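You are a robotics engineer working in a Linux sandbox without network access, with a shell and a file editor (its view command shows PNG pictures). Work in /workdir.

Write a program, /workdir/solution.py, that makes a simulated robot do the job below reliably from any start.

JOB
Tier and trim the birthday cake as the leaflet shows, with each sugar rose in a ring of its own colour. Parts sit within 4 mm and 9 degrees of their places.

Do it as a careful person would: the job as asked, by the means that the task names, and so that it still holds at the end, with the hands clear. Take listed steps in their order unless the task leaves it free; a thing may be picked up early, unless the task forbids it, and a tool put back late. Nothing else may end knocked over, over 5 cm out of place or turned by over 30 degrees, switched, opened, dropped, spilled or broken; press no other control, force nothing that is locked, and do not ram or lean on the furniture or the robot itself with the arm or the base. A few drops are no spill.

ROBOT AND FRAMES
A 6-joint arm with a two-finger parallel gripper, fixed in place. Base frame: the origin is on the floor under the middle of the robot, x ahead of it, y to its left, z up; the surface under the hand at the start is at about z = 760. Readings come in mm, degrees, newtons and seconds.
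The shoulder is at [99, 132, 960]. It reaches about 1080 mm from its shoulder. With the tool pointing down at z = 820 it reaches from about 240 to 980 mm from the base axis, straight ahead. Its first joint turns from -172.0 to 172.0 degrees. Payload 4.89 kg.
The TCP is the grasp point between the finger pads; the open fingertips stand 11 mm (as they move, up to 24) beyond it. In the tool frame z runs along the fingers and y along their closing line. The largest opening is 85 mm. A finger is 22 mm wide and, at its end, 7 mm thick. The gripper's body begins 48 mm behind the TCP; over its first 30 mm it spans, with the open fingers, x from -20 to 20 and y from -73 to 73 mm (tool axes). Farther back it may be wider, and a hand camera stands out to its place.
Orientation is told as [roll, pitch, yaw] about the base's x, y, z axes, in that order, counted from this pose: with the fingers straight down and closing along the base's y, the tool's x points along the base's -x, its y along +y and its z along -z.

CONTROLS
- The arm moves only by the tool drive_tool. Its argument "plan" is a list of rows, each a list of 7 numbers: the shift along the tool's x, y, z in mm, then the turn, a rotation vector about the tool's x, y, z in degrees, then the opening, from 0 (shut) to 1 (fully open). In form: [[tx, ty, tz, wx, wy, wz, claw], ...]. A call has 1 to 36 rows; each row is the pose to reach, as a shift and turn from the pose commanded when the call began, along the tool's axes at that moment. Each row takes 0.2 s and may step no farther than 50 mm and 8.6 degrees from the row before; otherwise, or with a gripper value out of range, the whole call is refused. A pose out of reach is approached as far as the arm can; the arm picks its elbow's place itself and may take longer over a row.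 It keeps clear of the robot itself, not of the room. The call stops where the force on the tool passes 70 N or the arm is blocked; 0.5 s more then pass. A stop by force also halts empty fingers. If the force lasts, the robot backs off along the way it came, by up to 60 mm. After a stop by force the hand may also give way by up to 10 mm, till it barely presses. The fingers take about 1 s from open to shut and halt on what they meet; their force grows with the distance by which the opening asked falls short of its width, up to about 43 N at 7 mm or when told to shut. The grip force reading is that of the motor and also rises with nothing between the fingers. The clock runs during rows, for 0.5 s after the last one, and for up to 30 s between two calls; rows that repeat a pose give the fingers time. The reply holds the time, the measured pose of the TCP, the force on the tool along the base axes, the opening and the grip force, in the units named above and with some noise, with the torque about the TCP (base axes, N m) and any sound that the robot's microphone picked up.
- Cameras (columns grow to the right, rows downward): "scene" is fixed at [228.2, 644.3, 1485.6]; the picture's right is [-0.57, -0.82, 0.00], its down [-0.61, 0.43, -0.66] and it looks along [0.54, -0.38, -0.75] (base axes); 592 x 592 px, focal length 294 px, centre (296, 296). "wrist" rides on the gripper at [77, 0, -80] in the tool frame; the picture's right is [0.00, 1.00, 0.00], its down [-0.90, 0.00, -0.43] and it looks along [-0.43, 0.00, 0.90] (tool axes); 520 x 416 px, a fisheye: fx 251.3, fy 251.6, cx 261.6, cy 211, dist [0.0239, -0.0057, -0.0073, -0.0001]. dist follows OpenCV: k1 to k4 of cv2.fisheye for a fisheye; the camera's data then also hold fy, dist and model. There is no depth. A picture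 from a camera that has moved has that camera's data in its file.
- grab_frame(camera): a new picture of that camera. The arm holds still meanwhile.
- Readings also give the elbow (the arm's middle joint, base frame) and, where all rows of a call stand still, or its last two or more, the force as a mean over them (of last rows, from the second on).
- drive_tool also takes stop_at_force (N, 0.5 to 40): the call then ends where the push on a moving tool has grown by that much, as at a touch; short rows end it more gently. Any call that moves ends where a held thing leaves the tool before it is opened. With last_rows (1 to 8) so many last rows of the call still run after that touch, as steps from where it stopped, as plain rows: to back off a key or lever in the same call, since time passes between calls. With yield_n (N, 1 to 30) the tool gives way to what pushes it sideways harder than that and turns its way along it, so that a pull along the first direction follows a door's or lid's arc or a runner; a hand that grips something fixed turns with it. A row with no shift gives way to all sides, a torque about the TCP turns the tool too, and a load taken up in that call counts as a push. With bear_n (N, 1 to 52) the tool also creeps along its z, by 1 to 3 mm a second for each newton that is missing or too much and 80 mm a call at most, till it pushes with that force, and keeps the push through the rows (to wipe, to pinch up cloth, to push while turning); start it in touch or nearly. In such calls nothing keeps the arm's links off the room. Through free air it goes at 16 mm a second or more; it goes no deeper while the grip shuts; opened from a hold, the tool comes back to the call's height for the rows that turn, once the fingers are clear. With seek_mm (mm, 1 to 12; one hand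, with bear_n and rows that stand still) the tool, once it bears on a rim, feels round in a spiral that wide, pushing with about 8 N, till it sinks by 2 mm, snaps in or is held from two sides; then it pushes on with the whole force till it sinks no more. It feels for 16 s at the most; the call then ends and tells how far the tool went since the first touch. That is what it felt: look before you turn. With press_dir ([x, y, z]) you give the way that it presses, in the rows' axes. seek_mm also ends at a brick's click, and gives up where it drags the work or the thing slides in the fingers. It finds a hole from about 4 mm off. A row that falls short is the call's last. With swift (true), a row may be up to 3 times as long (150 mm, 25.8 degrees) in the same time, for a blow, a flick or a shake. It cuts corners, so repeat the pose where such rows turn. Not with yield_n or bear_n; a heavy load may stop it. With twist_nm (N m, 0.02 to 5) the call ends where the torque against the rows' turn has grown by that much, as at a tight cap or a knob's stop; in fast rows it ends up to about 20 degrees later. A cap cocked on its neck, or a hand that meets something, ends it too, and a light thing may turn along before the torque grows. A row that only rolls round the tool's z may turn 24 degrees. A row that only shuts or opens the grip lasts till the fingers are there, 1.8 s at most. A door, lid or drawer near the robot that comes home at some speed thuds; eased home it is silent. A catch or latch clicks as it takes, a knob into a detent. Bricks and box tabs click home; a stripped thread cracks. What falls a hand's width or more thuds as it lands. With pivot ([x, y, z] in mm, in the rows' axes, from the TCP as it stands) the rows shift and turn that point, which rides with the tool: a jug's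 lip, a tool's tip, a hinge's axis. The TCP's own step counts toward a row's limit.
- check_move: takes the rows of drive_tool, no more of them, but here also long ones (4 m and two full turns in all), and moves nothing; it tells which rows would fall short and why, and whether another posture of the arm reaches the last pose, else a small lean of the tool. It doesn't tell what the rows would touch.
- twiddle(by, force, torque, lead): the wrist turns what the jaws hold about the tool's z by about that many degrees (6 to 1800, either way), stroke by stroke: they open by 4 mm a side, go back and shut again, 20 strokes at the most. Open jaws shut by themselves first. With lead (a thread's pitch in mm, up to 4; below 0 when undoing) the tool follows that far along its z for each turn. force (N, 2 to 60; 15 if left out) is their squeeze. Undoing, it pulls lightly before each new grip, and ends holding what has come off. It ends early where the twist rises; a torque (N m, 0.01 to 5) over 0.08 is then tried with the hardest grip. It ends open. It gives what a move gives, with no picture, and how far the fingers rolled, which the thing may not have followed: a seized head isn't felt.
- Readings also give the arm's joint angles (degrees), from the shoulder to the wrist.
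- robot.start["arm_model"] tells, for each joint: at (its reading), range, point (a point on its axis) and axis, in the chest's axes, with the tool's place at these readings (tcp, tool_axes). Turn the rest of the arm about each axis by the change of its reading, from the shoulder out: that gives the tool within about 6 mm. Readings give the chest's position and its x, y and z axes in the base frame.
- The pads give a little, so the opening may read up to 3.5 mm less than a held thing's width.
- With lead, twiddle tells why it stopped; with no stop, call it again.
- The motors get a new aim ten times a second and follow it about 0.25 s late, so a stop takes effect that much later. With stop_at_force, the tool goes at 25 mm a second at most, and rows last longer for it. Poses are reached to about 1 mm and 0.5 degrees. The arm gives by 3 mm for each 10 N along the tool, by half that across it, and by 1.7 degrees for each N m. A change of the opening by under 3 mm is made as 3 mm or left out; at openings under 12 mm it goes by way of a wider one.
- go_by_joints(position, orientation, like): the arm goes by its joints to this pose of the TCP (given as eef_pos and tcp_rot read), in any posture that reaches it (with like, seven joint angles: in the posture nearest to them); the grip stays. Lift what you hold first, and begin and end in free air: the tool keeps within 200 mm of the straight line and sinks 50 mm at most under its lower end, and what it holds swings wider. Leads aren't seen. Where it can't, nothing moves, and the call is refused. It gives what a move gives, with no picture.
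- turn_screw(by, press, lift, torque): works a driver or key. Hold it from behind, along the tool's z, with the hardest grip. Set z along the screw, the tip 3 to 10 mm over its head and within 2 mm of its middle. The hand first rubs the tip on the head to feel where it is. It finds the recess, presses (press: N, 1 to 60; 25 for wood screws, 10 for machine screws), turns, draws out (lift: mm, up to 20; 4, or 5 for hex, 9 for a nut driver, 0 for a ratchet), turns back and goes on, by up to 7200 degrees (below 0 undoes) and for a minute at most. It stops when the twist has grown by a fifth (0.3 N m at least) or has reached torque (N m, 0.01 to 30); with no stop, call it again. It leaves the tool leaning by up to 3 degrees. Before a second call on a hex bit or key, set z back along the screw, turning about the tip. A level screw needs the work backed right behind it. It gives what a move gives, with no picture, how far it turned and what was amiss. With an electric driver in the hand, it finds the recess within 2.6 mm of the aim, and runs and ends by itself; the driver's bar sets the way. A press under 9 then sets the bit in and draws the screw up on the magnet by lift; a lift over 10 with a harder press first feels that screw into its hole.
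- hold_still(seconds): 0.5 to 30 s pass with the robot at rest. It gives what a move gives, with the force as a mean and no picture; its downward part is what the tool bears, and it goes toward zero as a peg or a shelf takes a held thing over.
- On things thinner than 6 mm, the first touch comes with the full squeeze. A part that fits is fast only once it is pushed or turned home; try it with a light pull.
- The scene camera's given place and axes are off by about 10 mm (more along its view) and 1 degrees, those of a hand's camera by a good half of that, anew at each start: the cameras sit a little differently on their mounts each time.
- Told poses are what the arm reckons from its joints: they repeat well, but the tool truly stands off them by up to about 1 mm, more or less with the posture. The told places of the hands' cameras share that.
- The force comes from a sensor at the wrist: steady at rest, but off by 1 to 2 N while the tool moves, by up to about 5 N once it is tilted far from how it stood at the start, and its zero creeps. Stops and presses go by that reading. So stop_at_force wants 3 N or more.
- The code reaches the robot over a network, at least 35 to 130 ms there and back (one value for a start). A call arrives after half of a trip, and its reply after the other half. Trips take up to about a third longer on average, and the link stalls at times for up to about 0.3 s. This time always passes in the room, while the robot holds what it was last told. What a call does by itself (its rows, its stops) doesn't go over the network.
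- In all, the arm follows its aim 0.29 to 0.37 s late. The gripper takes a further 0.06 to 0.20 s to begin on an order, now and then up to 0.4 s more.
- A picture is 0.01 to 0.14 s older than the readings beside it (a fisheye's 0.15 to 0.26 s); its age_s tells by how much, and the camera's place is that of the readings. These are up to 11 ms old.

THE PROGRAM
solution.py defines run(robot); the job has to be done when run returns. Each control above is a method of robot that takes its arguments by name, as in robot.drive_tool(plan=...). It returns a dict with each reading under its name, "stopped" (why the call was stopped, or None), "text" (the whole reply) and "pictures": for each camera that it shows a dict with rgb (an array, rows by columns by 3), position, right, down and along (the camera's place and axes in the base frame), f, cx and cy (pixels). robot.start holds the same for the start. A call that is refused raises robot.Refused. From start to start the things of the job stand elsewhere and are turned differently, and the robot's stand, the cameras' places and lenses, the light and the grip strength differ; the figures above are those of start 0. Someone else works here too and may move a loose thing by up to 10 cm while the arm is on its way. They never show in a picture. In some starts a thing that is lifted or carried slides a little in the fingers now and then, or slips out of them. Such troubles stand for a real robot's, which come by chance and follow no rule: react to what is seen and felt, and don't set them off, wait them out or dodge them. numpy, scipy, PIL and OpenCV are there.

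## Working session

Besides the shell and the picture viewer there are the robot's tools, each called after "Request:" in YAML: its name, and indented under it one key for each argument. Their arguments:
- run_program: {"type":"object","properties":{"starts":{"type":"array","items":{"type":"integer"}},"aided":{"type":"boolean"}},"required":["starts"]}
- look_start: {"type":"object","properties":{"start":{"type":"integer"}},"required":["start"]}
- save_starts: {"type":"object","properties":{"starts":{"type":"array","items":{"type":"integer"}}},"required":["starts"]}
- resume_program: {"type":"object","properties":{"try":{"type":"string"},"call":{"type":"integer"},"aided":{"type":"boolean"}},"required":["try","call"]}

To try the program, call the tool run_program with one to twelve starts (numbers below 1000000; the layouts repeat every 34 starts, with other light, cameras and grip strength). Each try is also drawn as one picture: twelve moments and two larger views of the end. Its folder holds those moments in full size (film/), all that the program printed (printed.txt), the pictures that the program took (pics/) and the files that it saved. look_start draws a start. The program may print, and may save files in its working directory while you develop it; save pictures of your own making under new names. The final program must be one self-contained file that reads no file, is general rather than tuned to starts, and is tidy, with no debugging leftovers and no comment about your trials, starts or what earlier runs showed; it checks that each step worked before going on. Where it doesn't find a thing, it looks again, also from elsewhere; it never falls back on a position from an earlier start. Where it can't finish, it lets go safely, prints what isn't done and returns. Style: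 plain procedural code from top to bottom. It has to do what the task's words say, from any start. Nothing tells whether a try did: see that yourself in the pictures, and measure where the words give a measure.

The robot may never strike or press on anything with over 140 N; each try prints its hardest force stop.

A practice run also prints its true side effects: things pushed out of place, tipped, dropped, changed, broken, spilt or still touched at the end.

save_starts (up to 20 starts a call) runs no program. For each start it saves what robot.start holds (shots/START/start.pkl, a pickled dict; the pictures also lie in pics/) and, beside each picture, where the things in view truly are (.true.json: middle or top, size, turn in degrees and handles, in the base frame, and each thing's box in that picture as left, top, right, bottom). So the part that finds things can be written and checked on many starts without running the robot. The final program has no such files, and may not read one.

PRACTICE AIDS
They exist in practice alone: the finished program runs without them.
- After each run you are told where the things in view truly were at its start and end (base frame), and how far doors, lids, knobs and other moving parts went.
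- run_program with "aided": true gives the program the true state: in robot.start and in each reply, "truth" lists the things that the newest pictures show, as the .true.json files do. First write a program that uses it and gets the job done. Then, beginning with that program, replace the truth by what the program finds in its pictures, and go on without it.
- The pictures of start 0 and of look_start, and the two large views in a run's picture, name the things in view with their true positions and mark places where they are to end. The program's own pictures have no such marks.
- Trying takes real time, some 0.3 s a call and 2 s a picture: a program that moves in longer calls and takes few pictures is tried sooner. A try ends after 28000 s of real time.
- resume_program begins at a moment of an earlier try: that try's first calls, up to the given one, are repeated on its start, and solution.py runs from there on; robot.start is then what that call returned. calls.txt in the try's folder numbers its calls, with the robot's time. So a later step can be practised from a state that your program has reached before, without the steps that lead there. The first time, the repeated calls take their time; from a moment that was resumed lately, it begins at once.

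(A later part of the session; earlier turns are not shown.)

```bash
cd /workdir; cat src/f_shapes.py src/h_travel.py
```

```text
# ---------------------------------------------------------------- the things' shapes

# A part's origin is where it rests on its seat; heights run from there along its axis.
#   outline: (height, radius) of what is coloured       rods: (from, to, radius) of its whole bulk
#   tip: how far it sinks as it is seated               grips: (height, width, lowest, highest for the pads)
SHAPES = {
    "rose": dict(outline=[(0, 10.5), (5, 13.3), (14.5, 13.8), (19.3, 9)], middle=9.7, tip=21.0,
                 rods=[(9.7, 9.7, 14.6), (-18, 0, 3.2)], grips=[(9.7, 27.2, -99, 99), (-12, 6.3, -99, -2)]),
    "bell": dict(outline=[(0, 19), (2, 19), (37, 14), (42, 11.5), (50.5, 2)], middle=24.0, tip=DOWEL_HEIGHT,
                 rods=[(14, 34, 14.5), (1, 1, 19), (44, 48, 4)], grips=[(27, 28.4, 9, 99)]),
    "candle": dict(outline=[(7, 5.5), (20, 5.5), (33, 5.5), (46, 5.5), (59, 5.5)], middle=33.0, tip=18.0,
                   rods=[(4, 58, 6), (3.5, 3.5, 7.5), (-16, 0, 2.5)], grips=[(44, 10.8, 10, 99)]),
    "pillar": dict(outline=[(45, 12), (55.5, 12)], middle=50.0, tip=49.0,
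                   rods=[(8, 48, 12.5), (-43, 0, 6)], grips=[(46, 23.3, 8, 99)]),
    "tier": dict(outline=[(0, 8), (DOWEL_HEIGHT, 8)], middle=0.0, tip=TIER_PEG,
                 rods=[(0, 24, 8)], grips=[(16, 16.0, 2, 99)]),
}


def make_part(kind, colour, origin, axis=UP):
    shape = SHAPES[kind]
    pieces = [(colour, lathe(shape["outline"]))]
    if kind == "pillar":
        pieces.append(("hole", lathe([(PILLAR_HEIGHT - 1.4, 5.2)])))
    return dict(kind=kind, colour=colour, origin=np.array(origin, float), middle=shape["middle"],
                axes=np.column_stack([*across(axis), axis]), pieces=pieces)


def middle_of(part):
    return placed(part, part["middle"] * UP)


def make_cake(origin):
    """The top of the bottom tier: its rings, yellow and pink in turn."""
    rings = [("pink ring" if k % 2 else "yellow ring", lathe([(0, 9.9)], ROSE_CIRCLE * heading(45.0 * k)))
             for k in range(8)]
    return dict(origin=np.array(origin, float), axes=np.eye(3), pieces=rings)


def make_tier(origin):
    """The top of the top tier: its blue rings, which lie in line with its pegs."""
    rings = [("blue ring", lathe([(0, 8.1)], CANDLE_CIRCLE * heading(45.0 + 90 * k))) for k in range(4)]
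    return dict(kind="tier", colour="white", origin=np.array(origin, float), middle=0.0, axes=np.eye(3), pieces=rings)


def make_seats():
    """Every place that the leaflet shows, on the bottom tier ("cake") or on the top tier."""
    def seat(kind, colour, base, offset, mark=None):
        marks = [(mark[0], lathe([(0, mark[1])], offset))] if mark else []
        return dict(kind=kind, colour=colour, base=base, offset=offset, marks=marks, filled=False)

    seats = [seat("tier", "white", "cake", (PILLAR_HEIGHT + TIER_HEIGHT - TIER_PEG) * UP),
             seat("bell", "brass", "tier", 0 * UP)]
    for angle in 0.0, 90.0, 180.0, 270.0:
        straight, slanting = heading(angle), heading(angle + 45)
        seats += [seat("rose", "pink", "cake", ROSE_CIRCLE * slanting, ("pink ring", 9.9)),
                  seat("rose", "yellow", "cake", ROSE_CIRCLE * straight, ("yellow ring", 9.9)),
                  seat("pillar", "pale", "cake", PILLAR_CIRCLE * slanting, ("hole", 6.3)),
                  seat("candle", "blue", "tier", CANDLE_CIRCLE * slanting, ("blue ring", 8.1))]
    return seats


def seat_place(seat):
    return placed(world[seat["base"]], seat["offset"])


def seated_part(seat):
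    return make_part(seat["kind"], seat["colour"], seat_place(seat))


def bench_solids(middle):
    """The bench round the middle of its cake place: top, wall, shelf, shutter, leaflet; and the robot's stand."""
    def block(low, high):
        return box(middle + (np.array(low) + high) / 2, (np.array(high) - low) / 2, np.eye(3))

    slope = Rotation.from_euler("y", -61, degrees=True).as_matrix()
    return [block([-200, -1500, -300], [400, 520, 0]), block([380, -1500, 0], [500, 900, 900]),
            block([305, -1500, 175], [400, 900, 225]), block([305, -1500, 330], [400, 900, 900]),
            box(middle + [172, 0, 0] + slope @ [150, 0, -80], [158, 218, 82], slope),
            drum([30, 0, 1050], 130, 1000)]


def part_solids(part):
    solids = [rod(placed(part, low * UP), placed(part, high * UP), radius)
              for low, high, radius in SHAPES[part["kind"]]["rods"]]
    if part["kind"] == "tier":
        solids += [drum(part["origin"], TIER_RADIUS + 2, TIER_HEIGHT), drum(part["origin"] - 42 * UP, 69, 23)]
    return solids


def obstacles(skip=None):
    """Everything known on the bench as solids, but for the part to skip."""
    top = world["cake"]["origin"]
    solids = world["bench"] + [drum(top, CAKE_RADIUS + 2, CAKE_HEIGHT), drum(top - 68 * UP, 130, 19)]
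    if world["tray"]:
        tray = world["tray"]
        floor_and_blocks = [([0, 0, 2], [139, 120, 2]), ([-67, 0, 15], [45.5, 100, 15]), ([95.5, 0, 13], [18.5, 100, 13])]
        rims = [([side * 138, 0, 6], [2, 120, 6]) for side in (-1, 1)] + [([0, side * 118, 6], [140, 2, 6]) for side in (-1, 1)]
        solids += [box(placed(tray, centre), half, tray["axes"]) for centre, half in floor_and_blocks + rims]
    solids += world["rack"]
    seated = [seated_part(seat) for seat in world["seats"] if seat["filled"]]
    for part in world["parts"] + seated:
        if part is not skip:
            solids += part_solids(part)
    return solids


# ---------------------------------------------------------------- getting about

def load_balls():
    """The held part as balls in the tool frame."""
    held = now["held"]
    if held is None:
        return None
    balls = [[0, 0, height, radius] for low, high, radius in SHAPES[held["kind"]]["rods"]
             for height in np.linspace(low, high, 1 + int((high - low) / 7))]
    if held["kind"] == "tier":
        balls += [[*(46 * way[:2]), height, radius] for way in heading(np.arange(0.0, 360.0, 30.0))
                  for height, radius in ((-12, 14), (-44, 22))]
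    balls = np.array(balls, float)
    return np.column_stack([placed(held, balls[:, :3]), balls[:, 3]])


def routes(start, goal):
    """Ways from start to goal, the quickest first: straight, over the top, drawn back toward the robot."""
    found = [[goal]]
    for lift, back in grid([0, 35, 70, 110, 160, 220, 300], [0, 70, 150]):
        height = min(start[2], goal[2]) + lift
        rise, fall = [np.array([*(pose[:2] - back * unit(pose[:2])), max(height, pose[2]), *pose[3:]])
                      for pose in (start, goal)]
        half = (rise + fall) / 2
        easy = np.array([*(unit(half[:2]) * np.clip(np.hypot(*half[:2]), 520, 700)), half[2], half[3], 0])
        found += [[rise, goal], [fall, goal], [rise, fall, goal], [rise, easy, fall, goal]]

    def rows(route):
        legs = np.diff([start] + route, axis=0)
        return np.sum(np.maximum(np.linalg.norm(legs[:, :3], axis=1) / 45, np.hypot(*legs[:, 3:].T) / 7.6) + 1)

    return sorted(found, key=rows)


def travel(goal, step=45.0, settle=3):
    """Go to the pose by a way that keeps the arm, the hand and what it holds clear of everything."""
    start, solids, load = now["pose"], obstacles(), load_balls()
    opening = max(now["opening"], now["width"])
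    at_start, at_goal = clearance([start, goal], opening, solids, load)
    for route in routes(start, goal):
        poses = np.vstack([steps_along(a, b, 12.0, 4.0) for a, b in zip([start] + route, route)])
        from_start, to_goal = (np.linalg.norm((poses - end) * [1, 1, 1, 2, 2], axis=1) for end in (start, goal))
        needed = np.minimum(20, np.minimum(at_start + 0.25 * from_start, at_goal + 0.25 * to_goal) - 3)
        if at_goal > 0 and np.all(clearance(poses, opening, solids, load) >= needed):
            if not move(*route, step=step, settle=settle):
                raise Trouble(f"a move ended early ({now['reply']['stopped']})")
            return
    raise Trouble("there is no clear way")


def look_at(target, count=1, distance=210.0, slants=(0, 20, 40), earlier=()):
    """Pictures of the target from that many sides, all well apart from the earlier ones."""
    if now["held"] is None:
        now["opening"] = FULL_OPEN
    yaw, slant, offset, reach = grid(np.arange(-165, 190, 15), slants, [20, 32], [distance, 1.25 * distance]).T
    sights = np.sin(np.radians(slant))[:, None] * heading(yaw) - np.cos(np.radians(slant))[:, None] * UP
    poses = np.column_stack([target - reach[:, None] * sights, yaw, slant - offset + 8])
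    poses[:, :3] -= hand_axes(poses) @ CAMERA_AT
    solids = obstacles()
    lines = target - np.arange(35.0, 200.0, 10.0)[:, None] * sights[:, None]
    merit = 0.3 * np.minimum(ball_gap(lines, np.zeros(lines.shape[1]), solids, 12.0), 12) - (reach - distance) / 25
    merit[clearance(poses, now["opening"], solids, load_balls()) < 24] = -np.inf
    pictures = list(earlier)
    for _ in range(count + 3):
        apart = np.min([angle_between(sights, target - camera_pose(p)[0]) for p in pictures] + [45 + 0 * yaw], 0)
        effort = np.linalg.norm((poses - now["pose"]) / [200, 200, 200, 45, 45], axis=1)
        best = np.argmax(merit + apart / 4 - effort)
        if len(pictures) == count + len(earlier) or merit[best] == -np.inf:
            break
        merit[best] = -np.inf
        try:
            travel(poses[best])
        except Trouble:
            if now["reply"]["stopped"]:
                raise
            continue
        pictures.append(take_picture())
    if len(pictures) == len(earlier):
        raise Trouble("there is no place to look from")
    return pictures
```

```bash
cd /workdir; cat src/j_plan.py src/k_handle.py src/z_job.py dev.py
```

```text
# ---------------------------------------------------------------- choosing a grip

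YAWS = np.arange(-165.0, 200.0, 15.0)
PLAY = 11.0     # how much wider than a part the fingers stand when they go round it
HOVER = 50.0


def turns_of(yaw, period):
    """The yaws in the wrist's range that differ from this one by whole periods."""
    yaws = wrap(yaw, period) + period * np.arange(-4, 5)
    return yaws[(yaws > -180) & (yaws < 215)]


def shaft_room(poses, opening, solids, heights):
    """The least room that the hand has on its way straight down to each pose."""
    room = clearance(poses, opening, solids, limit=12.0)
    for height in heights:
        clear = room > 0
        if clear.any():
            above = clearance(poses[clear] + [0, 0, height, 0, 0], opening, solids, limit=25.0)
            room[clear] = np.minimum(room[clear], above - min(height / 4, 8))
    return room


def list_grips(part):
    """The ways to take the part with room to spare, the best first.

    Each holds the hand's pose, the part as it will sit in the tool frame, and "slant":
    the hand's tilt at which the part then stands upright.
    """
    kind, axis, solids, grips = part["kind"], part["axes"][:, 2], obstacles(part), []
    if kind == "tier":
        yaws = turns_of(bearing(part["axes"][:, 0]), 90)
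    else:
        yaws = YAWS if abs(axis[2]) > 0.99 else turns_of(bearing(axis), 180)
    tilts = np.arange(-70, 50, 5) if len(yaws) < 12 else np.arange(-60, 50, 10)
    depths = [5, 7, 10] if kind == "rose" else [6, 9, 12, 16]
    for rank, (height, width, lowest, highest) in enumerate(SHAPES[kind]["grips"]):
        yaw, tilt, aside, depth = grid(yaws, tilts, [-5, 0, 5], depths).T
        poses = np.column_stack([0 * yaw, 0 * yaw, 0 * yaw, yaw, tilt])
        axes, tip = hand_axes(poses), finger_reach(width)
        touch = np.column_stack([aside, 0 * aside, tip - depth])
        poses[:, :3] = placed(part, height * UP) - np.einsum("nij,nj->ni", axes, touch)
        corners = poses[:, None, :3] + grid([-11, 11], [0], [tip, tip - 37]) @ axes.transpose(0, 2, 1)
        along = (corners - part["origin"]) @ axis
        slant = wrap(tilt - np.degrees(np.arctan2(-heading(yaw) @ axis, axis[2])))
        fits = (along.min(1) > lowest) & (along.max(1) < highest) & ((np.abs(slant) < 45) | (axis[2] < 0.9))
        room = np.full(len(poses), -1.0)
        room[fits] = shaft_room(poses[fits], width + PLAY, solids, (8, 20, 35, HOVER))
        merit = (np.minimum(room, 4.5) + 0.25 * depth - 0.12 * np.abs(aside) - 0.012 * np.abs(tilt) - 2.5 * rank
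                 - 0.004 * np.abs(yaw - now["pose"][3]))
        for k in np.flatnonzero(room > 0.8):
            grips.append(dict(pose=poses[k], width=width, slant=slant[k], merit=merit[k], room=room[k]))
    return sorted(grips, key=lambda grip: -grip["merit"])


def in_tool(part, position, axes):
    """The part's place in the frame of a tool that stands so."""
    return dict(part, origin=(part["origin"] - position) @ axes, axes=axes.T @ part["axes"])


def in_base(held, position, axes):
    return dict(held, origin=position + axes @ held["origin"], axes=axes @ held["axes"])


def putting_poses(held, place, yaws, lean=0.0):
    """The hand's poses that bring the held part's origin to the place, leaning so far from upright."""
    slant = np.degrees(np.arctan2(-held["axes"][0, 2], -held["axes"][2, 2]))
    poses = np.column_stack([np.zeros((len(yaws), 3)), yaws, np.full(len(yaws), wrap(slant + lean))])
    poses[:, :3] = place - hand_axes(poses) @ held["origin"]
    return poses


def plan_seating(held, width, seats, solids):
    """The best seat for the held part, the hand's yaw there and how far above it to let go."""
    best = None
    for seat in seats:
        yaws = YAWS
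        if held["kind"] == "tier":
            twist = bearing(hand_axes([0, 0, 0, 0, putting_poses(held, UP, [0])[0, 4]]) @ held["axes"][:, 0])
            yaws = turns_of(bearing(world["cake"]["axes"][:, 0]) - twist, 90)
        for drop in 1.5, 3.5, 5.5:
            poses = putting_poses(held, seat_place(seat) + drop * UP, yaws)
            room = shaft_room(poses, width + PLAY, solids, (8, 20, 35, HOVER + 15))
            merit = (np.minimum(room, 4) + np.minimum(clearance(poses + [0, 0, 15, 0, 0], width, solids), 25) / 10
                     - 0.7 * drop - 0.008 * np.abs(yaws - now["pose"][3]) - 100 * (room < 1.5))
            if room[merit.argmax()] >= 1.5 and (best is None or merit.max() > best["merit"]):
                best = dict(seat=seat, yaw=yaws[merit.argmax()], drop=drop, merit=merit.max())
    return best


def plan_laying(held, width, solids):
    """A pose that lays the held part on its side on the free bench, such that it can be taken up well."""
    spots = world["middle"] + grid([-60, 20], [-530, -600], [0])
    spot = spots[np.argmax(ball_gap(spots[:, None] + 45 * UP, np.zeros(1), solids[len(world["bench"]):], 80.0))]
    radius = max(radius for _, _, radius in SHAPES[held["kind"]]["rods"])
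    best = None
    for lean, drop in grid([-90, 90], [0, 2.5, 5]):
        poses = putting_poses(held, spot + (radius + drop) * UP, YAWS, lean)
        room = shaft_room(poses, width + PLAY, solids, (10, HOVER))
        for swing in -20, 20:
            again = np.column_stack([np.tile(spot + 35 * UP, (len(YAWS), 1)),
                                     wrap(YAWS + 90 + lean) + swing, np.full(len(YAWS), -45.0)])
            room[clearance(again, 40, solids) < 8] = -1
        merit = np.minimum(room, 3) - 0.6 * drop - 0.005 * np.abs(YAWS - now["pose"][3]) - 100 * (room < 1)
        if room[merit.argmax()] >= 1 and (best is None or merit.max() > best["merit"]):
            best = dict(pose=poses[merit.argmax()], drop=drop, merit=merit.max())
    return best


def choose_grip(part, seats):
    """The best grip from which the part goes straight into a seat, else one to lay it down with."""
    grips, solids = list_grips(part), obstacles(part)
    for direct in True, False:
        choices, tried = [], set()
        liked = 0 if part["kind"] in ("tier", "bell") else 20
        ranked = sorted(grips, key=lambda grip: direct * 0.025 * abs(grip["slant"] - liked) - grip["merit"])
        for grip in ranked:
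            held = in_tool(part, grip["pose"][:3], hand_axes(grip["pose"]))
            key = (round(grip["slant"]), *np.round(held["origin"]))
            lying_tilt = abs(abs(grip["slant"]) - 90)
            if key in tried or len(choices) >= 5 or len(tried) > 40 or (abs(grip["slant"]) if direct else lying_tilt) > 66:
                continue
            tried.add(key)
            plan = plan_seating(held, grip["width"], seats, solids) if direct else plan_laying(held, grip["width"], solids)
            if plan and (not direct or grip["width"] > 8):
                choices.append((grip["merit"] + 0.5 * plan["merit"] - direct * 0.025 * abs(grip["slant"] - liked), grip))
        if choices:
            return dict(max(choices, key=lambda choice: choice[0])[1], direct=direct)
    raise Trouble(f"there is no room to grip the {part['kind']}")


# ---------------------------------------------------------------- taking and putting

def feel_down(goal, step, force=4.0):
    """Go to the pose slowly. False if the hand or its part touched something on the way."""
    arrived = move(goal, step=step, settle=2, stop_at_force=force)
    check_hold()
    return arrived


def check_hold():
    held = now["held"]
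    if held is not None and now["width"] < held["width"] - 3.5:
        raise Trouble(f"the {held['kind']} slipped out")


def squeeze_dowel():
    """Close on the top tier's soft dowel just hard enough to carry it."""
    asked = 12.0
    for _ in range(4):
        set_fingers(asked)
        note_reply(now["robot"].hold_still(seconds=0.6))
        force = now["reply"]["gripper_force"]
        log("squeeze", asked, force, now["width"])
        if 5.0 <= force <= 8.5:
            return
        asked += np.clip((force - 6.5) / 3, -1, 1)
        set_fingers(22)
    set_fingers(asked)


def pick_up(part, grip, pictures):
    """Come down on the part, make sure that it is still there, grip it and lift it."""
    pose = grip["pose"].copy()
    now["opening"] = grip["width"] + PLAY
    travel(raised(pose, HOVER))
    picture = take_picture()
    again = fit_body(part, pictures + [picture, picture], [1.5, 1.5, 1, 0, 0, 0], (3, 2))
    log("hover", outline_match([picture], part), outline_match([picture], again), len(find_edges(picture, again, 3)), again["origin"] - part["origin"])
    if len(find_edges(picture, again, 3)) > 12 and outline_match([picture], again) < 0.2:
        raise Trouble(f"the {part['kind']} has been moved")
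    pose[:3] += again["origin"] - part["origin"]
    if not (move(raised(pose, 34), settle=0) and feel_down(pose, 4.0)):
        move(raised(now["pose"], 40))
        raise Trouble(f"the fingers met something beside the {part['kind']}")
    if part["kind"] == "tier":
        squeeze_dowel()
    else:
        set_fingers(grip["width"] - 8)
    log("grip", now["width"], now["reply"]["gripper_force"], now["position"] - pose[:3])
    if abs(now["width"] - grip["width"]) > (4.5 if part["kind"] == "tier" else 2.5):
        set_fingers(grip["width"] + PLAY)
        move(raised(now["pose"], HOVER))
        raise Trouble(f"the fingers did not close on the {part['kind']}")
    held = in_tool(again, now["position"], now["axes"])
    held["origin"] = held["origin"] - [0, placed(held, SHAPES[part["kind"]]["grips"][0][0] * UP)[1], 0]
    now["held"] = dict(held, width=now["width"])
    world["parts"] = [other for other in world["parts"] if other is not part]
    move(raised(pose, 10), raised(pose, HOVER), step=8.0)
    check_hold()
    dev_hand("lifted")


def let_go():
    """Open the fingers a little and draw the hand straight up."""
    part = in_base(now["held"], now["position"], now["axes"])
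    width, now["held"] = max(now["held"]["width"], 16 * (part["kind"] == "tier")), None
    set_fingers(width + PLAY)
    move(raised(now["pose"], HOVER), step=14.0)
    return part


def lay_down():
    """Lay the held part on its side on the free bench."""
    plan = plan_laying(now["held"], now["held"]["width"], obstacles())
    if plan is None:
        raise Trouble("there is no place to lay the part down")
    log("lay", plan["pose"], plan["drop"])
    travel(raised(plan["pose"], 30))
    check_hold()
    feel_down(raised(plan["pose"], -1.5), 2.5)
    world["parts"].append(let_go())


def seat_pose(plan, height):
    return putting_poses(now["held"], seat_place(plan["seat"]) + height * UP, [plan["yaw"]])[0]


def insert(plan):
    """Lower the held part into its seat by feel. False if it does not find the way in."""
    tip = SHAPES[now["held"]["kind"]]["tip"]
    ahead, resting = heading(plan["yaw"]), now["force"]
    for offset in 0, 3, -3, 6, -6:
        shift = np.array([*(offset * ahead), 0, 0])
        move(seat_pose(plan, tip + 5) + shift, step=8.0)
        for _ in range(4):
            height = now["position"][2] - seat_pose(plan, 0)[2]
            poses = list(steps_along(now["pose"], seat_pose(plan, min(height, tip - 8)) + shift, 1.6))
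            poses += list(steps_along(poses[-1], seat_pose(plan, plan["drop"]) + shift, 3.0))
            arrived = send(poses + poses[-1:] * 2, stop_at_force=4.0)
            check_hold()
            height, push = now["position"][2] - seat_pose(plan, 0)[2], now["force"] - resting
            log("insert", offset, arrived, height, push, now["reply"]["stopped"])
            if arrived or height < plan["drop"] + 2:
                return True
            if height > tip - 3 or np.hypot(*push[:2]) < 1:
                break
            shift[:2] += 0.7 * unit(push[:2])
        if height < tip - 9:
            return True
        move(raised(now["pose"], tip + 5 - height), step=5.0)
    return False


def check_seat(seat):
    """Look whether the part sits in its seat, and note where its tier now stands."""
    base, pictures = seat["base"], []
    seat["filled"] = True
    for _ in range(2):
        target = (seat_place(seat) + 2 * world[base]["origin"]) / 3
        pictures = look_at(target, 1, 225, (25, 35), pictures)
        locate(base, pictures)
        expected = seated_part(seat)
        part = fit_body(expected, pictures, [1, 1, 3, 0, 0, 0], (4, 2))
        log("seated", part["origin"] - expected["origin"], part["match"])
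        if part["match"] > 0.5 and np.linalg.norm(part["origin"] - expected["origin"]) < 2.5:
            return
    seat["filled"] = False
    raise Trouble(f"the {seat['kind']} does not sit in its place")


def seat_held_part(seats):
    held = now["held"]
    plan = plan_seating(held, held["width"], seats, obstacles())
    if plan is None:
        raise Trouble(f"there is no room to seat the {held['kind']}")
    log("seat", seat_pose(plan, 0), plan["drop"])
    travel(seat_pose(plan, SHAPES[held["kind"]]["tip"] + 16), step=20.0 if held["kind"] == "tier" else 35.0)
    check_hold()
    dev_hand("over")
    if held["kind"] == "tier":
        move(seat_pose(plan, TIER_PEG + 5), step=5.0)
        arrived = feel_down(seat_pose(plan, 1), 1.6, 3.0)
        log("tier down", arrived, now["position"][2] - seat_pose(plan, 0)[2])
        let_go()
        plan["seat"]["filled"] = True
        guess = dict(make_tier(seat_place(plan["seat"])), axes=world["cake"]["axes"])
        pictures = look_at(guess["origin"], 2, 200, (10, 35))
        world["tier"] = fit_body(guess, pictures, [3, 3, 3, 2, 2, 3])
        log("tier", world["tier"]["origin"] - guess["origin"], world["tier"]["match"], angle_between(world["tier"]["axes"][:, 2], UP))
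        return
    if not insert(plan):
        raise Trouble(f"the {held['kind']} does not go into its seat")
    let_go()
    check_seat(plan["seat"])


# ---------------------------------------------------------------- the job

STEPS = [("rose", "pink", "pink roses"), ("rose", "yellow", "yellow roses"), ("pillar", "pale", "pillars"),
         ("tier", "white", "top tier"), ("bell", "brass", "bell"), ("candle", "blue", "candles")]


def empty_seats(kind, colour):
    return [seat for seat in world["seats"] if (seat["kind"], seat["colour"]) == (kind, colour) and not seat["filled"]]


def fetch_one(kind, colour):
    """Bring one part a stage nearer to its seat: into it, or onto its side on the free bench."""
    if not loose(kind, colour):
        survey(kind)
    if not loose(kind, colour):
        raise Trouble(f"no more {kind} is to be seen")
    part, pictures = look_closely(min(loose(kind, colour), key=lambda part: part["axes"][2, 2]))
    grip = choose_grip(part, empty_seats(kind, colour))
    log("==", kind, colour, part["origin"] - world["middle"], part["axes"][:, 2].round(2).tolist(), part["match"], part.get("pin"), "grip", grip["pose"][3:], grip["width"], grip["slant"], grip["room"], grip["direct"])
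    pick_up(part, grip, pictures)
    if grip["direct"]:
        seat_held_part(empty_seats(kind, colour))
    else:
        lay_down()


def recover():
    """After a mishap: get the hand empty and clear."""
    held = now["held"]
    if held is not None and now["width"] < held["width"] - 3.5:
        now["held"] = None
    if now["held"] is not None:
        lay_down()


def do_step(kind, colour):
    setbacks = 0
    while empty_seats(kind, colour):
        try:
            fetch_one(kind, colour)
        except Trouble as trouble:
            print(f"Setback: {trouble}.")
            log("SETBACK", str(trouble)); dev_hand("setback")
            setbacks += 1
            if setbacks > 3:
                raise
            recover()


def run(robot):
    now.update(robot=robot, opening=FULL_OPEN, held=None, mount=np.zeros(6),
               shoulder=np.array(robot.start["chest position"]) + [60, 0, 0])
    world.update(tray=None, rack=[], parts=[], seats=make_seats())
    note_reply(robot.start)
    try:
        note_bench(find_cake())
        calibrate()
        log("calibrated", now["mount"], world["cake"]["origin"])
        survey_trimmings()
        log("survey", [part["kind"][0] + part["colour"][0] for part in world["parts"]])
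        for kind, colour, _ in STEPS:
            do_step(kind, colour)
    except Trouble as trouble:
        print(f"Stopped: {trouble}.")
    missing = [name for kind, colour, name in STEPS if empty_seats(kind, colour)]
    print("Not done: " + ", ".join(missing) + "." if missing else "The cake is tiered and trimmed.")


import pickle, time
def log(*a):
    with open('log.txt','a') as f: print('%.0f'%now['reply']['t'],*[np.round(x,1).tolist() if isinstance(x,np.ndarray) else round(float(x),2) if isinstance(x,(float,np.floating)) else x for x in a],file=f)
_count=[0]; _seen={}
def take_picture():
    r=now['robot'].grab_frame(camera='wrist'); picture=dict(r['pictures']['wrist'])
    left, _, right = np.linalg.svd(np.column_stack([picture["right"], picture["down"], picture["along"]]))
    picture.update(told_axes=left @ right, hand=(now["position"], now["axes"]), width=now["width"])
    _count[0]+=1
    pickle.dump(dict(picture,truth=r.get('truth'),pose=now['pose'],mount=now['mount'],white=now.get('white'),held=now['held'],t=now['reply']['t'],cake=world.get('cake')),open('p%03d.pkl'%_count[0],'wb'))
    log('  pic',_count[0],now['pose'].round())
    now['truth']=r.get('truth')
    return picture
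def dev_hand(tag):
    take_picture(); held=now['held']
    if held is None or not now['truth']: return
    ch={'rose':-0.6,'bell':25.3,'candle':21.0,'pillar':3.5,'tier':-17}[held['kind']]
    b=in_base(held,now['position'],now['axes']); c=placed(b,ch*UP)
    T=[t for t in now['truth'] if held['kind'] in t['name']]
    if not T: return log('HAND',tag,'not in truth')
    t=min(T,key=lambda t:np.linalg.norm(c-t['centre']))
    log('HAND',tag,held['kind'],'tool off',(t['centre']-c)@now['axes'],'tilt',angle_between(b['axes'][:,2],UP),t['tilt'],'w',now['width'],now['reply']['gripper_force'])
```

```bash
cd /workdir; cat src/d_cam.py src/e_fit.py src/g_find.py
```

```text
# ---------------------------------------------------------------- the hand camera

def take_picture():
    """A picture of the hand camera, with the hand's place beside it."""
    picture = dict(now["robot"].grab_frame(camera="wrist")["pictures"]["wrist"])
    left, _, right = np.linalg.svd(np.column_stack([picture["right"], picture["down"], picture["along"]]))
    picture.update(told_axes=left @ right, hand=(now["position"], now["axes"]), width=now["width"])
    return picture


def camera_pose(picture, mount=None):
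    """The camera's true place and axes: the told ones, corrected by the error of its mount."""
    mount = now["mount"] if mount is None else mount
    told = picture["told_axes"]
    return picture["position"] + told @ mount[:3], told @ cv2.Rodrigues(np.radians(mount[3:]))[0]


def lens_factor(picture, angle):
    k, square = picture["dist"], angle * angle
    return 1 + square * (k[0] + square * (k[1] + square * (k[2] + square * k[3])))


def project(picture, points, mount=None):
    origin, axes = camera_pose(picture, mount)
    local = (points - origin) @ axes
    flat = np.maximum(np.hypot(local[..., 0], local[..., 1]), 1e-9)
    angle = np.minimum(np.arctan2(flat, local[..., 2]), 1.6)
    scale = angle * lens_factor(picture, angle) / flat
    return np.stack([picture["cx"] + picture["f"] * scale * local[..., 0],
                     picture["cy"] + picture["fy"] * scale * local[..., 1]], -1)


def sample(image, pixels):
    """The image's values at these pixel positions; zero outside it."""
    flat = pixels.reshape(-1, 2).astype(np.float32)
    padded = np.zeros((-(-len(flat) // 256) * 256, 2), np.float32)
    padded[:len(flat)] = flat
    values = cv2.remap(image, padded.reshape(-1, 256, 2), None, cv2.INTER_LINEAR)
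    return values.reshape(len(padded), -1)[:len(flat)].reshape(pixels.shape[:-1] + image.shape[2:])


def free_view(picture):
    """1 where the picture shows the bench, 0 where it shows the gripper or the lens's rim."""
    if "free" not in picture:
        free = np.zeros(picture["rgb"].shape[:2], np.uint8)
        cv2.circle(free, (round(picture["cx"]), round(picture["cy"])), 268, 1, -1)
        free[:3], free[:, :3], free[:, -3:], free[365:] = 0, 0, 0, 0
        balls = finger_balls(picture["width"])
        position, axes = picture["hand"]
        centres = position + balls[:, :3] @ axes.T
        radii = (balls[:, 3] + 1.5) * picture["f"] / np.linalg.norm(centres - camera_pose(picture)[0], axis=1)
        pixels = project(picture, centres)
        for half in np.split(np.column_stack([pixels, radii]), 2):
            rims = half[:, None, :2] + half[:, None, 2:] * heading(np.arange(0, 360, 30))[:, :2]
            for group in (half[:, 2] > 0) & (balls[:len(half), 3] < 8), balls[:len(half), 3] > 8:
                cv2.fillConvexPoly(free, cv2.convexHull(rims[group].reshape(-1, 2).astype(np.int32)), 0)
        free[300:, :150], free[300:, -150:] = 0, 0
        picture["free"] = free.astype(np.float32)
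    return picture["free"]


# ---------------------------------------------------------------- fitting shapes to pictures

def ramp(value):
    return np.clip(value + 0.5, 0, 1)


def balanced(picture):
    """The picture's colours as shares of the icing's white."""
    if "balanced" not in picture:
        picture["balanced"] = cv2.GaussianBlur((picture["rgb"] / now["white"]).astype(np.float32), (0, 0), 0.6)
    return picture["balanced"]


def colour_map(picture, colour):
    """From 0 to 1: how well each pixel matches the colour."""
    if colour not in picture:
        hue, saturation, value = cv2.split(cv2.cvtColor(balanced(picture), cv2.COLOR_RGB2HSV))
        if colour == "hole":
            around = cv2.morphologyEx(value, cv2.MORPH_CLOSE, cv2.getStructuringElement(cv2.MORPH_ELLIPSE, (35, 35)))
            match = ramp((0.84 - value / (around + 0.01)) / 0.16)
        elif colour == "pale":
            match = ramp((0.2 - saturation) / 0.14) * ramp((value - 0.4) / 0.2)
        else:
            match = ramp((value - 0.1) / 0.08) * np.max(
                [ramp(((high - low) / 2 - np.abs(wrap(hue - (low + high) / 2))) / 8) * ramp((saturation - least) / 0.12)
                 for low, high, least in COLOURS[colour]], 0)
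        picture[colour] = match.astype(np.float32)
    return picture[colour]


def lathe(profile, centre=0.0):
    """Points on a solid of revolution about z, from its (height, radius) pairs."""
    spokes = heading(np.arange(0.0, 360.0, 10.0))
    return np.vstack([centre + radius * spokes + height * UP for height, radius in profile])


def placed(body, points):
    return body["origin"] + np.asarray(points, float) @ body["axes"].T


def shifted(body, change, frame):
    """The body after a shift and a turn about its middle, both along the frame's axes."""
    turn = cv2.Rodrigues(frame @ np.radians(change[3:6]))[0]
    middle = body["axes"][:, 2] * body.get("middle", 0.0)
    return dict(body, origin=body["origin"] + middle - turn @ middle + frame @ change[:3], axes=turn @ body["axes"])


def find_edges(picture, body, span):
    """Look up to span pixels to both sides of the body's outline for the edge of its colour.

    One row for each outline point in view: the point in the body's frame, the edge's
    pixel, the outline's normal, the edge's strength and its distance from the outline.
    """
    normals = heading(np.arange(0.0, 360.0, 10.0))[:, :2]
    steps = np.arange(-span - 2, span + 2.1, 0.5)
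    rows = []
    for colour, points in body["pieces"]:
        pixels = project(picture, placed(body, points))
        reach = pixels @ normals.T
        index, way = np.nonzero(reach > reach.max(0) - 0.15)
        lines = pixels[index, None] + steps[:, None] * normals[way, None]
        match, rgb = sample(colour_map(picture, colour), lines), sample(balanced(picture), lines)
        drop = np.clip(match[:, :-8] - match[:, 8:], 0, 1)
        slope = np.linalg.norm(rgb[:, 3:-5] - rgb[:, 5:-3], axis=-1)
        score = drop * np.sqrt(slope) * np.exp(-0.3 * (steps[4:-4] / span) ** 2) + 1e-4
        best = score.argmax(1)
        peak = score ** 6 * (np.abs(steps[4:-4] - steps[4 + best, None]) < 1.1)
        miss = peak @ steps[4:-4] / peak.sum(1)
        seen = sample(free_view(picture), lines).min(1) > 0.9
        rows.append(np.column_stack([points[index], pixels[index] + miss[:, None] * normals[way], normals[way],
                                     drop[np.arange(len(best)), best], miss])[seen])
    return np.vstack(rows)


def edge_misses(picture, body, edges, mount=None):
    offsets = project(picture, placed(body, edges[:, :3]), mount) - edges[:, 3:5]
    return np.sum(offsets * edges[:, 5:7], 1) * edges[:, 7]


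def solve(misses, guess, tolerance):
    """Least squares in which misses beyond the tolerance count little and the unknowns stay near zero."""
    for _ in range(5):
        miss, nudges = misses(guess), 0.01 * np.eye(len(guess))
        slopes = np.column_stack([misses(guess + nudge) - miss for nudge in nudges]) / 0.01
        weighted = slopes.T / (1 + (miss / tolerance) ** 2)
        guess = guess - np.linalg.solve(weighted @ slopes + np.eye(len(guess)), weighted @ miss + guess)
    return guess


def outline_match(pictures, body):
    """The share of the body's outline, as far as it is in view, that lies on an edge."""
    edges = np.vstack([find_edges(picture, body, 3) for picture in pictures])
    return np.sum((edges[:, 7] > 0.35) & (np.abs(edges[:, 8]) < 1.6)) / (len(edges) + 8)


def fit_body(body, pictures, slack, spans=(6, 3, 2), frame=np.eye(3)):
    """Move the body onto its outlines. slack: how freely it shifts and turns along the frame's axes."""
    slack, change = np.array(slack, float), np.zeros(6)

    def misses(guess):
        moved = shifted(body, guess * slack, frame)
        return np.concatenate([edge_misses(picture, moved, found) for picture, found in zip(pictures, edges)])

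    for span in spans:
        edges = [find_edges(picture, shifted(body, change * slack, frame), span) for picture in pictures]
        change = solve(misses, change, span / 3)
    body = shifted(body, change * slack, frame)
    return dict(body, match=outline_match(pictures, body))


def top_view(pictures, colour, centre, half, step, quorum=1):
    """The colour as seen on a level square round the centre, and the points of that square."""
    side = np.arange(-half, half + step / 2, step)
    points = centre + grid(side, side, [0.0]).reshape(len(side), len(side), 3)
    return vote(pictures, colour, points, quorum), points


def vote(pictures, colour, points, quorum):
    """The mean match of the colour at the points, over the pictures that show them."""
    total, count = 0.0, 0.0
    for picture in pictures:
        pixels = project(picture, points)
        free = sample(free_view(picture), pixels)
        total, count = total + free * sample(colour_map(picture, colour), pixels), count + free
    return total / np.maximum(count, quorum)


def find_pattern(pictures, body, half, turns):
    """Slide and turn the body on its level until its coloured marks lie on spots of their colours.

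    The result holds "match", the share of the marks that were met.
    """
    spots = {}
    for colour in {colour for colour, _ in body["pieces"]}:
        view, points = top_view(pictures, colour, body["origin"], half + ROSE_CIRCLE + 20, 2.0)
        spots[colour] = np.clip((cv2.GaussianBlur(view, (0, 0), 3) - cv2.GaussianBlur(view, (0, 0), 8)) / 0.3, 0, 2)
    inside = np.linalg.norm(points - body["origin"], axis=-1) <= half
    best = dict(body, match=-1.0)
    for turn in turns:
        axes, total = turn_z(turn) @ body["axes"], 0.0
        for colour, mark in body["pieces"]:
            cells = np.rint(axes @ mark.mean(0) / 2).astype(int)
            total = total + np.tanh(1.5 * np.roll(spots[colour], (-cells[0], -cells[1]), (0, 1)))
        total = total * inside / len(body["pieces"])
        if total.max() > best["match"]:
            best = dict(body, axes=axes, match=total.max(), origin=points.reshape(-1, 3)[total.argmax()])
    return best


# ---------------------------------------------------------------- finding the things

def find_blobs(pictures, colour, centre, half, heights, blur):
    """The places where the pictures agree on a lump of the colour, the surest first."""
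    side = np.arange(-half, half + 1, 3.0)
    points = (centre * [1, 1, 0] + grid(side, side, heights)).reshape(len(side), len(side), len(heights), 3)
    score = ndimage.gaussian_filter(vote(pictures, colour, points, 2), blur / 3, mode="nearest")
    score, points = score[score > 0.52], points[score > 0.52]
    blobs = []
    while len(score) and len(blobs) < 12:
        blobs.append(points[score.argmax()])
        rest = np.linalg.norm(points - blobs[-1], axis=1) > 23
        score, points = score[rest], points[rest]
    return blobs


def pin_evidence(pictures, head, ways):
    """From 0 to 1, for each way: how clearly a pale pin stands out from a rose's head along it."""
    total, count = 0.0, 0.0
    for picture in pictures:
        sight = unit(head - camera_pose(picture)[0])
        spine = np.arange(12.0, 27.0, 2.0)[:, None] * ways[:, None]
        side = unit(np.cross(ways, sight))[:, None, None]
        pixels = project(picture, head + spine[:, :, None] + np.array([-4.8, -1.5, 1.5, 4.8])[:, None] * side)
        rgb = np.log(sample(balanced(picture), pixels) + 0.15)
        contrast = np.tanh(np.linalg.norm(rgb[:, :, [1, 2]] - rgb[:, :, [0, 3]], axis=-1) / 0.3)
        pale = sample(colour_map(picture, "pale"), pixels[:, :, 1:3])
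        hidden = (spine @ sight > 0) & (np.linalg.norm(np.cross(spine, sight), axis=-1) < 15)
        seen = sample(free_view(picture), pixels).min(-1) * ~hidden
        total, count = total + np.sum(seen * np.sqrt(np.prod(contrast * pale, -1)), 1), count + seen.sum(1)
    return total / (count + 4)


def fit_rose(pictures, colour, head):
    """A rose round this spot: its head by the outline, its axis by the pin."""
    rose = make_part("rose", colour, head - SHAPES["rose"]["middle"] * UP)
    slopes = grid(np.arange(0, 360, 3), np.arange(-90, 91, 3))
    ways = np.cos(np.radians(slopes[:, 1:])) * heading(slopes[:, 0]) + np.sin(np.radians(slopes[:, 1:])) * UP
    for spans in (6, 3), (3, 2):
        rose = fit_body(rose, pictures, [4, 4, 4, 0, 0, 0], spans)
        head = middle_of(rose)
        room = head[2] - floor_under(head)
        ways = ways[ways[:, 2] * 30 > -room - 2]
        evidence = pin_evidence(pictures, head, ways)
        standing = room > 22 and evidence.max() < 0.5 or ways[evidence.argmax(), 2] < -0.85
        axis = UP if standing else -unit(evidence ** 12 @ ways + 1e-20 * ways[evidence.argmax()])
        rose = dict(make_part("rose", colour, head - rose["middle"] * axis, axis), pin=evidence.max())
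        ways = ways[angle_between(ways, ways[evidence.argmax()]) < 20]
    return fit_body(rose, pictures, [2, 2, 2, 0, 0, 0], (2,))


def floor_under(point):
    """The height of the bench, or of the bottom tier where that lies under the point."""
    top = world["cake"]["origin"]
    return top[2] if np.hypot(*(point - top)[:2]) < CAKE_RADIUS else world["table"]


def in_the_open(part):
    """False for what seems to lie in the leaflet, the shelf or the wall."""
    return all(distance_to(solid, middle_of(part)) > 3 for solid in world["bench"])


def find_trimmings(pictures, centre, half):
    """The roses, the bell and the candles on the bench within half of the centre."""
    table, parts = world["table"], []
    for spot in find_blobs(pictures, "blue", centre, half, table + np.arange(52, 65, 3), 2):
        parts.append(fit_body(make_part("candle", "blue", spot - 33 * UP), pictures, [4, 4, 6, 0, 0, 0]))
    for colour in "yellow", "pink":
        for spot in find_blobs(pictures, colour, centre, half, table + np.arange(6, 55, 3), 5):
            if np.hypot(*(spot - world["cake"]["origin"])[:2]) < CAKE_RADIUS + 25:
                continue
            bell = fit_body(make_part("bell", "brass", [*spot[:2], table + 3]), pictures, [4, 4, 3, 0, 0, 0])
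            parts.append(bell if colour == "yellow" and bell["match"] > 0.6 else fit_rose(pictures, colour, spot))
    kept = []
    for part in sorted(parts, key=lambda part: (part["kind"] != "bell", -part["match"])):
        apart = all(np.linalg.norm(middle_of(part) - middle_of(other)) > 18 for other in kept)
        if part["match"] > 0.4 and apart and in_the_open(part):
            kept.append(part)
    return kept


def find_tray(pictures, centre):
    """The purple tray: its middle, and its axes with x along its long side and away from the robot."""
    view, points = top_view(pictures, "purple", np.array([*centre[:2], world["table"] + 11]), 260, 1.5)
    labels = ndimage.label(view > 0.5)[0]
    spread = points[(labels > 0) & (np.bincount(labels.ravel())[labels] > 100)][:, :2].astype(np.float32)
    if len(spread) == 0:
        return None
    middle, size, turn = cv2.minAreaRect(spread)
    turn = wrap(turn if size[0] > size[1] else turn + 90, 180)
    whole = np.abs(np.sort(size) - [240, 279]).max() < 8
    return dict(origin=np.array([*middle, world["table"]]), axes=turn_z(turn)) if whole else None


def find_pillars(pictures, centre, half, base):
    """The pillars that stand with their collars at this height: dark sockets in pale rims."""
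    centre = np.array([*centre[:2], base + PILLAR_HEIGHT - 1])
    hole, points = top_view(pictures, "hole", centre, half, 1.0, 2)
    rim = top_view(pictures, "pale", centre, half, 1.0, 2)[0] * (1 - hole)
    around = [np.roll(rim, np.rint(8.5 * way[:2]).astype(int), (0, 1)) for way in heading(np.arange(0, 360, 30))]
    score = cv2.GaussianBlur(hole, (0, 0), 2) * np.mean(around, 0) ** 2
    spots = points[(score == ndimage.maximum_filter(score, 23)) & (score > 0.55)]
    pillars = [fit_body(make_part("pillar", "pale", [*spot[:2], base]), pictures, [2, 2, 0.3, 0, 0, 0], (3, 2))
               for spot in spots]
    return [pillar for pillar in pillars if pillar["match"] > 0.35 and in_the_open(pillar)]
```

```bash
cd /workdir; cat src/i_survey.py; cat base.py pk.py
```

```text
# ---------------------------------------------------------------- keeping track of the bench

def find_cake():
    """Look over the bench from high up, in front of the robot and to both sides, for the ring of rings."""
    for angle, radius in (25, 610), (25, 520), (-5, 580), (50, 600), (-35, 580):
        if not move([*(radius * heading(angle)[:2]), BENCH_TOP + 370, angle - 25, -8], settle=3):
            break
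        picture = take_picture()
        pixels = picture["rgb"].reshape(-1, 3)
        low, high = np.percentile(pixels.min(1), [90, 96])
        now["white"] = np.median(pixels[(pixels.min(1) >= low) & (pixels.min(1) <= high)], 0)
        guess = make_cake([*now["position"][:2], BENCH_TOP + CAKE_HEIGHT])
        cake = fit_body(find_pattern([picture], guess, 300, range(-45, 45, 3)), [picture], [5, 5, 10, 0, 0, 2])
        if cake["match"] > 0.7 and len(find_edges(picture, cake, 2)) > 200:
            now["white"] = np.median(sample(picture["rgb"], project(picture, lathe([(0, 68)], cake["origin"]))), 0)
            return cake
    raise Trouble("the bottom tier is not to be seen")


def note_bench(cake):
    table = cake["origin"][2] - CAKE_HEIGHT
    world.update(cake=cake, table=table, middle=np.array([*cake["origin"][:2], table]))
    world["bench"] = bench_solids(world["middle"])


def calibrate():
    """Find how the hand camera sits on its mount from several views of the cake's rings."""
    cake = world["cake"]
    pictures = look_at(cake["origin"], 2, 215, (0, 10))
    pictures = look_at(cake["origin"], 4, 215, (-20, 25, 42), pictures)
    seen = [(p, fit_body(find_pattern([p], cake, 34, range(-6, 7, 2)), [p], [5, 5, 10, 1, 1, 2])) for p in pictures]
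    seen = [(picture, find_edges(picture, body, 2)) for picture, body in seen if body["match"] > 0.7]
    slack = np.array([20, 20, 20, 0, 0, 5, 10, 10, 10, 1, 1, 1])

    def misses(guess):
        moved = shifted(cake, (guess * slack)[:6], np.eye(3))
        return np.concatenate([edge_misses(picture, moved, edges, (guess * slack)[6:]) for picture, edges in seen])

    if len(seen) < 4:
        raise Trouble("the cake's rings were seen from too few sides")
    best = solve(misses, solve(misses, np.zeros(12), 20.0), 0.5)
    if np.median(np.abs(misses(best))) > 0.5:
        raise Trouble("the views of the cake do not agree")
    now["mount"] = (best * slack)[6:]
    note_bench(shifted(cake, (best * slack)[:6], np.eye(3)))


def with_marks(name, body):
    """A tier with all that shows its place: empty rings and holes, and the parts seated on it."""
    pieces = []
    for seat in world["seats"]:
        if seat["base"] == name and seat["filled"] and seat["kind"] in ("rose", "candle"):
            pieces += make_part(seat["kind"], seat["colour"], 0 * UP)["pieces"]
            pieces[-1] = pieces[-1][0], pieces[-1][1] + seat["offset"]
        elif seat["base"] == name and not seat["filled"]:
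            pieces += seat["marks"]
    return dict(body, pieces=pieces)


def locate(name, pictures):
    """Measure anew where the bottom tier ("cake") or the seated top tier stands."""
    slack = [3, 3, 0, 0, 0, 2]
    body = fit_body(with_marks(name, world[name]), pictures, slack)
    if body["match"] < 0.55:
        body = fit_body(with_marks(name, find_pattern(pictures, world[name], 130, range(-44, 45, 4))), pictures, slack)
    log("locate", name, body["origin"] - world[name]["origin"], body["match"])
    if body["match"] < 0.45:
        raise Trouble(f"the {name} is not where it was")
    world[name] = dict(body, pieces=world[name]["pieces"])


def note_parts(found, pictures, kinds):
    """Put newly found parts on the list, and strike off those that the pictures show to be gone."""
    kept = []
    for part in world["parts"]:
        middle = middle_of(part)
        replaced = any(np.linalg.norm(middle_of(new) - middle) < 20 for new in found)
        in_view = sum(sample(free_view(picture), project(picture, middle[None]))[0] > 0.9
                      and np.linalg.norm(camera_pose(picture)[0] - middle) < 330 for picture in pictures)
        gone = in_view >= 2 and outline_match(pictures, part) < 0.2
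        if part["kind"] not in kinds or not (replaced or gone):
            kept.append(part)
    world["parts"] = kept + found


def survey_trimmings():
    """Look over the right of the bench for the tray, the roses, the bell and the candles."""
    pictures = []
    for offset, slants in ([-90, -330, 15], (0,)), ([130, -330, 15], (20,)), ([-90, -330, 15], (25,)), ([130, -330, 15], (25,)):
        pictures = look_at(world["middle"] + offset, 1, 280, slants, pictures)
    centre = world["middle"] + [40, -340, 0]
    for _ in range(3):
        world["tray"] = find_tray(pictures, centre) or world["tray"]
        if world["tray"]:
            return note_parts(find_trimmings(pictures, centre, 260), pictures, ("rose", "bell", "candle"))
        pictures = look_at(centre, 1, 320, (0, 20), pictures)
    raise Trouble("the tray of trimmings is not to be seen")


def find_loose_tier(pictures, centre, half):
    guess = make_tier([*centre[:2], world["table"] + TIER_HEIGHT + 4])
    tier = fit_body(find_pattern(pictures, guess, half, range(-45, 45, 5)), pictures, [5, 5, 2, 2, 2, 5])
    return [tier] if tier["match"] > 0.7 and in_the_open(tier) else []


def survey_pillars_and_tier():
    """Look over the left of the bench for the pillars in their rack and for the top tier."""
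    centre = world["middle"] + [20, 300, 90]
    pictures = look_at(centre, 2, 270, (10, 30, 45))
    found = find_pillars(pictures, centre, 190, world["table"] + 56)
    if len(found) >= 3 and not world["rack"]:
        spots = np.array([pillar["origin"] for pillar in found])
        axes = turn_z(bearing(np.linalg.svd(spots - spots.mean(0))[2][0]))
        world["rack"] = [box(spots.mean(0) - 37 * UP, [110 + 28 * (4 - len(found)), 21, 19], axes)]
    note_parts(found + find_loose_tier(pictures, centre, 220), pictures, ("pillar", "tier"))


def survey(kind):
    return survey_pillars_and_tier() if kind in ("pillar", "tier") else survey_trimmings()


def look_closely(part):
    """The part as measured from close by, or the like of it nearby if it has been moved."""
    kind, colour = part["kind"], part["colour"]
    for _ in range(3):
        centre, pictures = middle_of(part), []
        for count in 2, 1, 1:
            pictures = look_at(centre, count, 200, (0, 20, 40, 50) if kind == "pillar" else (0, 20, 40), pictures)
            if kind == "pillar":
                note_parts(find_pillars(pictures, centre, 120, world["table"] + 56), pictures, ("pillar",))
            elif kind == "tier":
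                note_parts(find_loose_tier(pictures, centre, 130), pictures, ("tier",))
            else:
                note_parts(find_trimmings(pictures, centre, 120), pictures, ("rose", "bell", "candle"))
            like = [other for other in loose(kind, colour) if np.linalg.norm(middle_of(other) - centre) < 150]
            near = min(like, key=lambda other: np.linalg.norm(middle_of(other) - centre), default=None)
            if near is None or near is part:
                continue
            if np.linalg.norm(middle_of(near) - centre) > 30:
                break
            upright = near["axes"][2, 2] > 0.99
            if upright or len(pictures) > 3 or len(pictures) > 2 and near.get("pin", 1) > 0.4:
                return near, pictures
        if near is None or near is part:
            break
        part = near
    world["parts"] = [other for other in world["parts"] if other is not part]
    raise Trouble(f"the {kind} is not where it was")


def loose(kind, colour):
    return [part for part in world["parts"] if (part["kind"], part["colour"]) == (kind, colour)]
import glob,pickle,os,sys,time
for _f in sorted(glob.glob('src/*.py')):
    exec(compile(open(_f).read(),_f,'exec'))
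now.update(shoulder=np.array([60,0,960.]),mount=np.zeros(6),opening=85.,white=np.array([210.,203,192]))
np.set_printoptions(precision=1,suppress=True,linewidth=170)
STARTS=[1,2,5,6,9,11,13,15]
def load(s,n):
    f=f'runs/012_start{s}/{n}.pkl'
    return pickle.load(open(f,'rb')) if os.path.exists(f) else None
def tile(ims,cols,out):
    h=max(i.shape[0] for i in ims); w=max(i.shape[1] for i in ims)
    ims=[np.pad(i,((0,h-i.shape[0]+1),(0,w-i.shape[1]+1),(0,0))) for i in ims]
    while len(ims)%cols: ims.append(ims[0]*0)
    cv2.imwrite(out,np.vstack([np.hstack(ims[k:k+cols]) for k in range(0,len(ims),cols)])[:,:,::-1])
def crop(p,c,half=32,sc=3):
    u,v=project(p,np.array(c,float)); M=np.array([[sc,0,sc*(half-u)],[0,sc,sc*(half-v)]])
    return cv2.warpAffine(p['rgb'],M,(2*half*sc,2*half*sc),flags=cv2.INTER_CUBIC),M
def setup(s):
    m,w,c=pickle.load(open('cals.pkl','rb'))[s]
    now.update(mount=m,white=w); world.clear(); world.update(cake=c,table=c['origin'][2]-CAKE_HEIGHT); return c['origin']
def truths(pics):
    T={}
    for p in pics:
        for t in p['truth']: T[tuple(t['centre'])]=t
    return list(T.values())
CH={'rose':-0.6,'bell':25.3,'candle':21.0,'pillar':3.5}
def compare(parts,T,quiet=False):
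    used=set()
    for q in parts:
        c=placed(q,CH[q['kind']]*UP); d=[np.linalg.norm(c-t['centre']) for t in T]; k=int(np.argmin(d)); t=T[k]; used.add(k)
        tilt=angle_between(q['axes'][:,2],UP)
        if q['kind']=='candle' and d[k]>8: continue
        bad=q['kind'] not in t['name'] or d[k]>3 or abs(tilt-t['tilt'])>5
        if bad or not quiet: print('  ','BAD' if bad else '   ',q['kind'],q['colour'],t['name'].split()[1],c-t['centre'],'z',t['centre'][2],'tilt %.0f/%d m%.2f pin%.2f bm%.2f'%(tilt,t['tilt'],q['match'],q.get('pin',0),q.get('bm',0)))
    return used
def overlay(p,body,half=40,sc=4,extra=None):
    c=placed(body,body.get('middle',0)*UP); im,M=crop(p,c,half,sc); e=find_edges(p,body,3)
    for r,uv in zip(e,project(p,placed(body,e[:,:3]))):
        cv2.circle(im,tuple(int(round(x)) for x in M@[*uv,1]),1,(0,255,0) if r[7]>.35 and abs(r[8])<1.6 else (255,0,0),-1)
    if 'kind' in body:
        uv=project(p,placed(body,-SHAPES[body['kind']]['tip']*UP)); cv2.circle(im,tuple(int(round(x)) for x in M@[*uv,1]),2,(0,0,255),-1)
    return im
import sys,pickle,cv2,numpy as np
# pk.py out cols scale files
out=sys.argv[1]; cols=int(sys.argv[2]); sc=float(sys.argv[3]); ims=[]
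for f in sys.argv[4:]:
    try: i=pickle.load(open(f,'rb'))['rgb'][:,:,::-1]
    except Exception: i=np.zeros((416,520,3),np.uint8)
    i=cv2.resize(np.ascontiguousarray(i),None,fx=sc,fy=sc,interpolation=cv2.INTER_CUBIC if sc>1 else cv2.INTER_AREA)
    cv2.putText(i,f[-24:-4],(3,12),0,.45,(0,255,0),1); ims.append(i)
while len(ims)%cols: ims.append(ims[0]*0)
cv2.imwrite(out,np.vstack([np.hstack(ims[k:k+cols]) for k in range(0,len(ims),cols)]))
```

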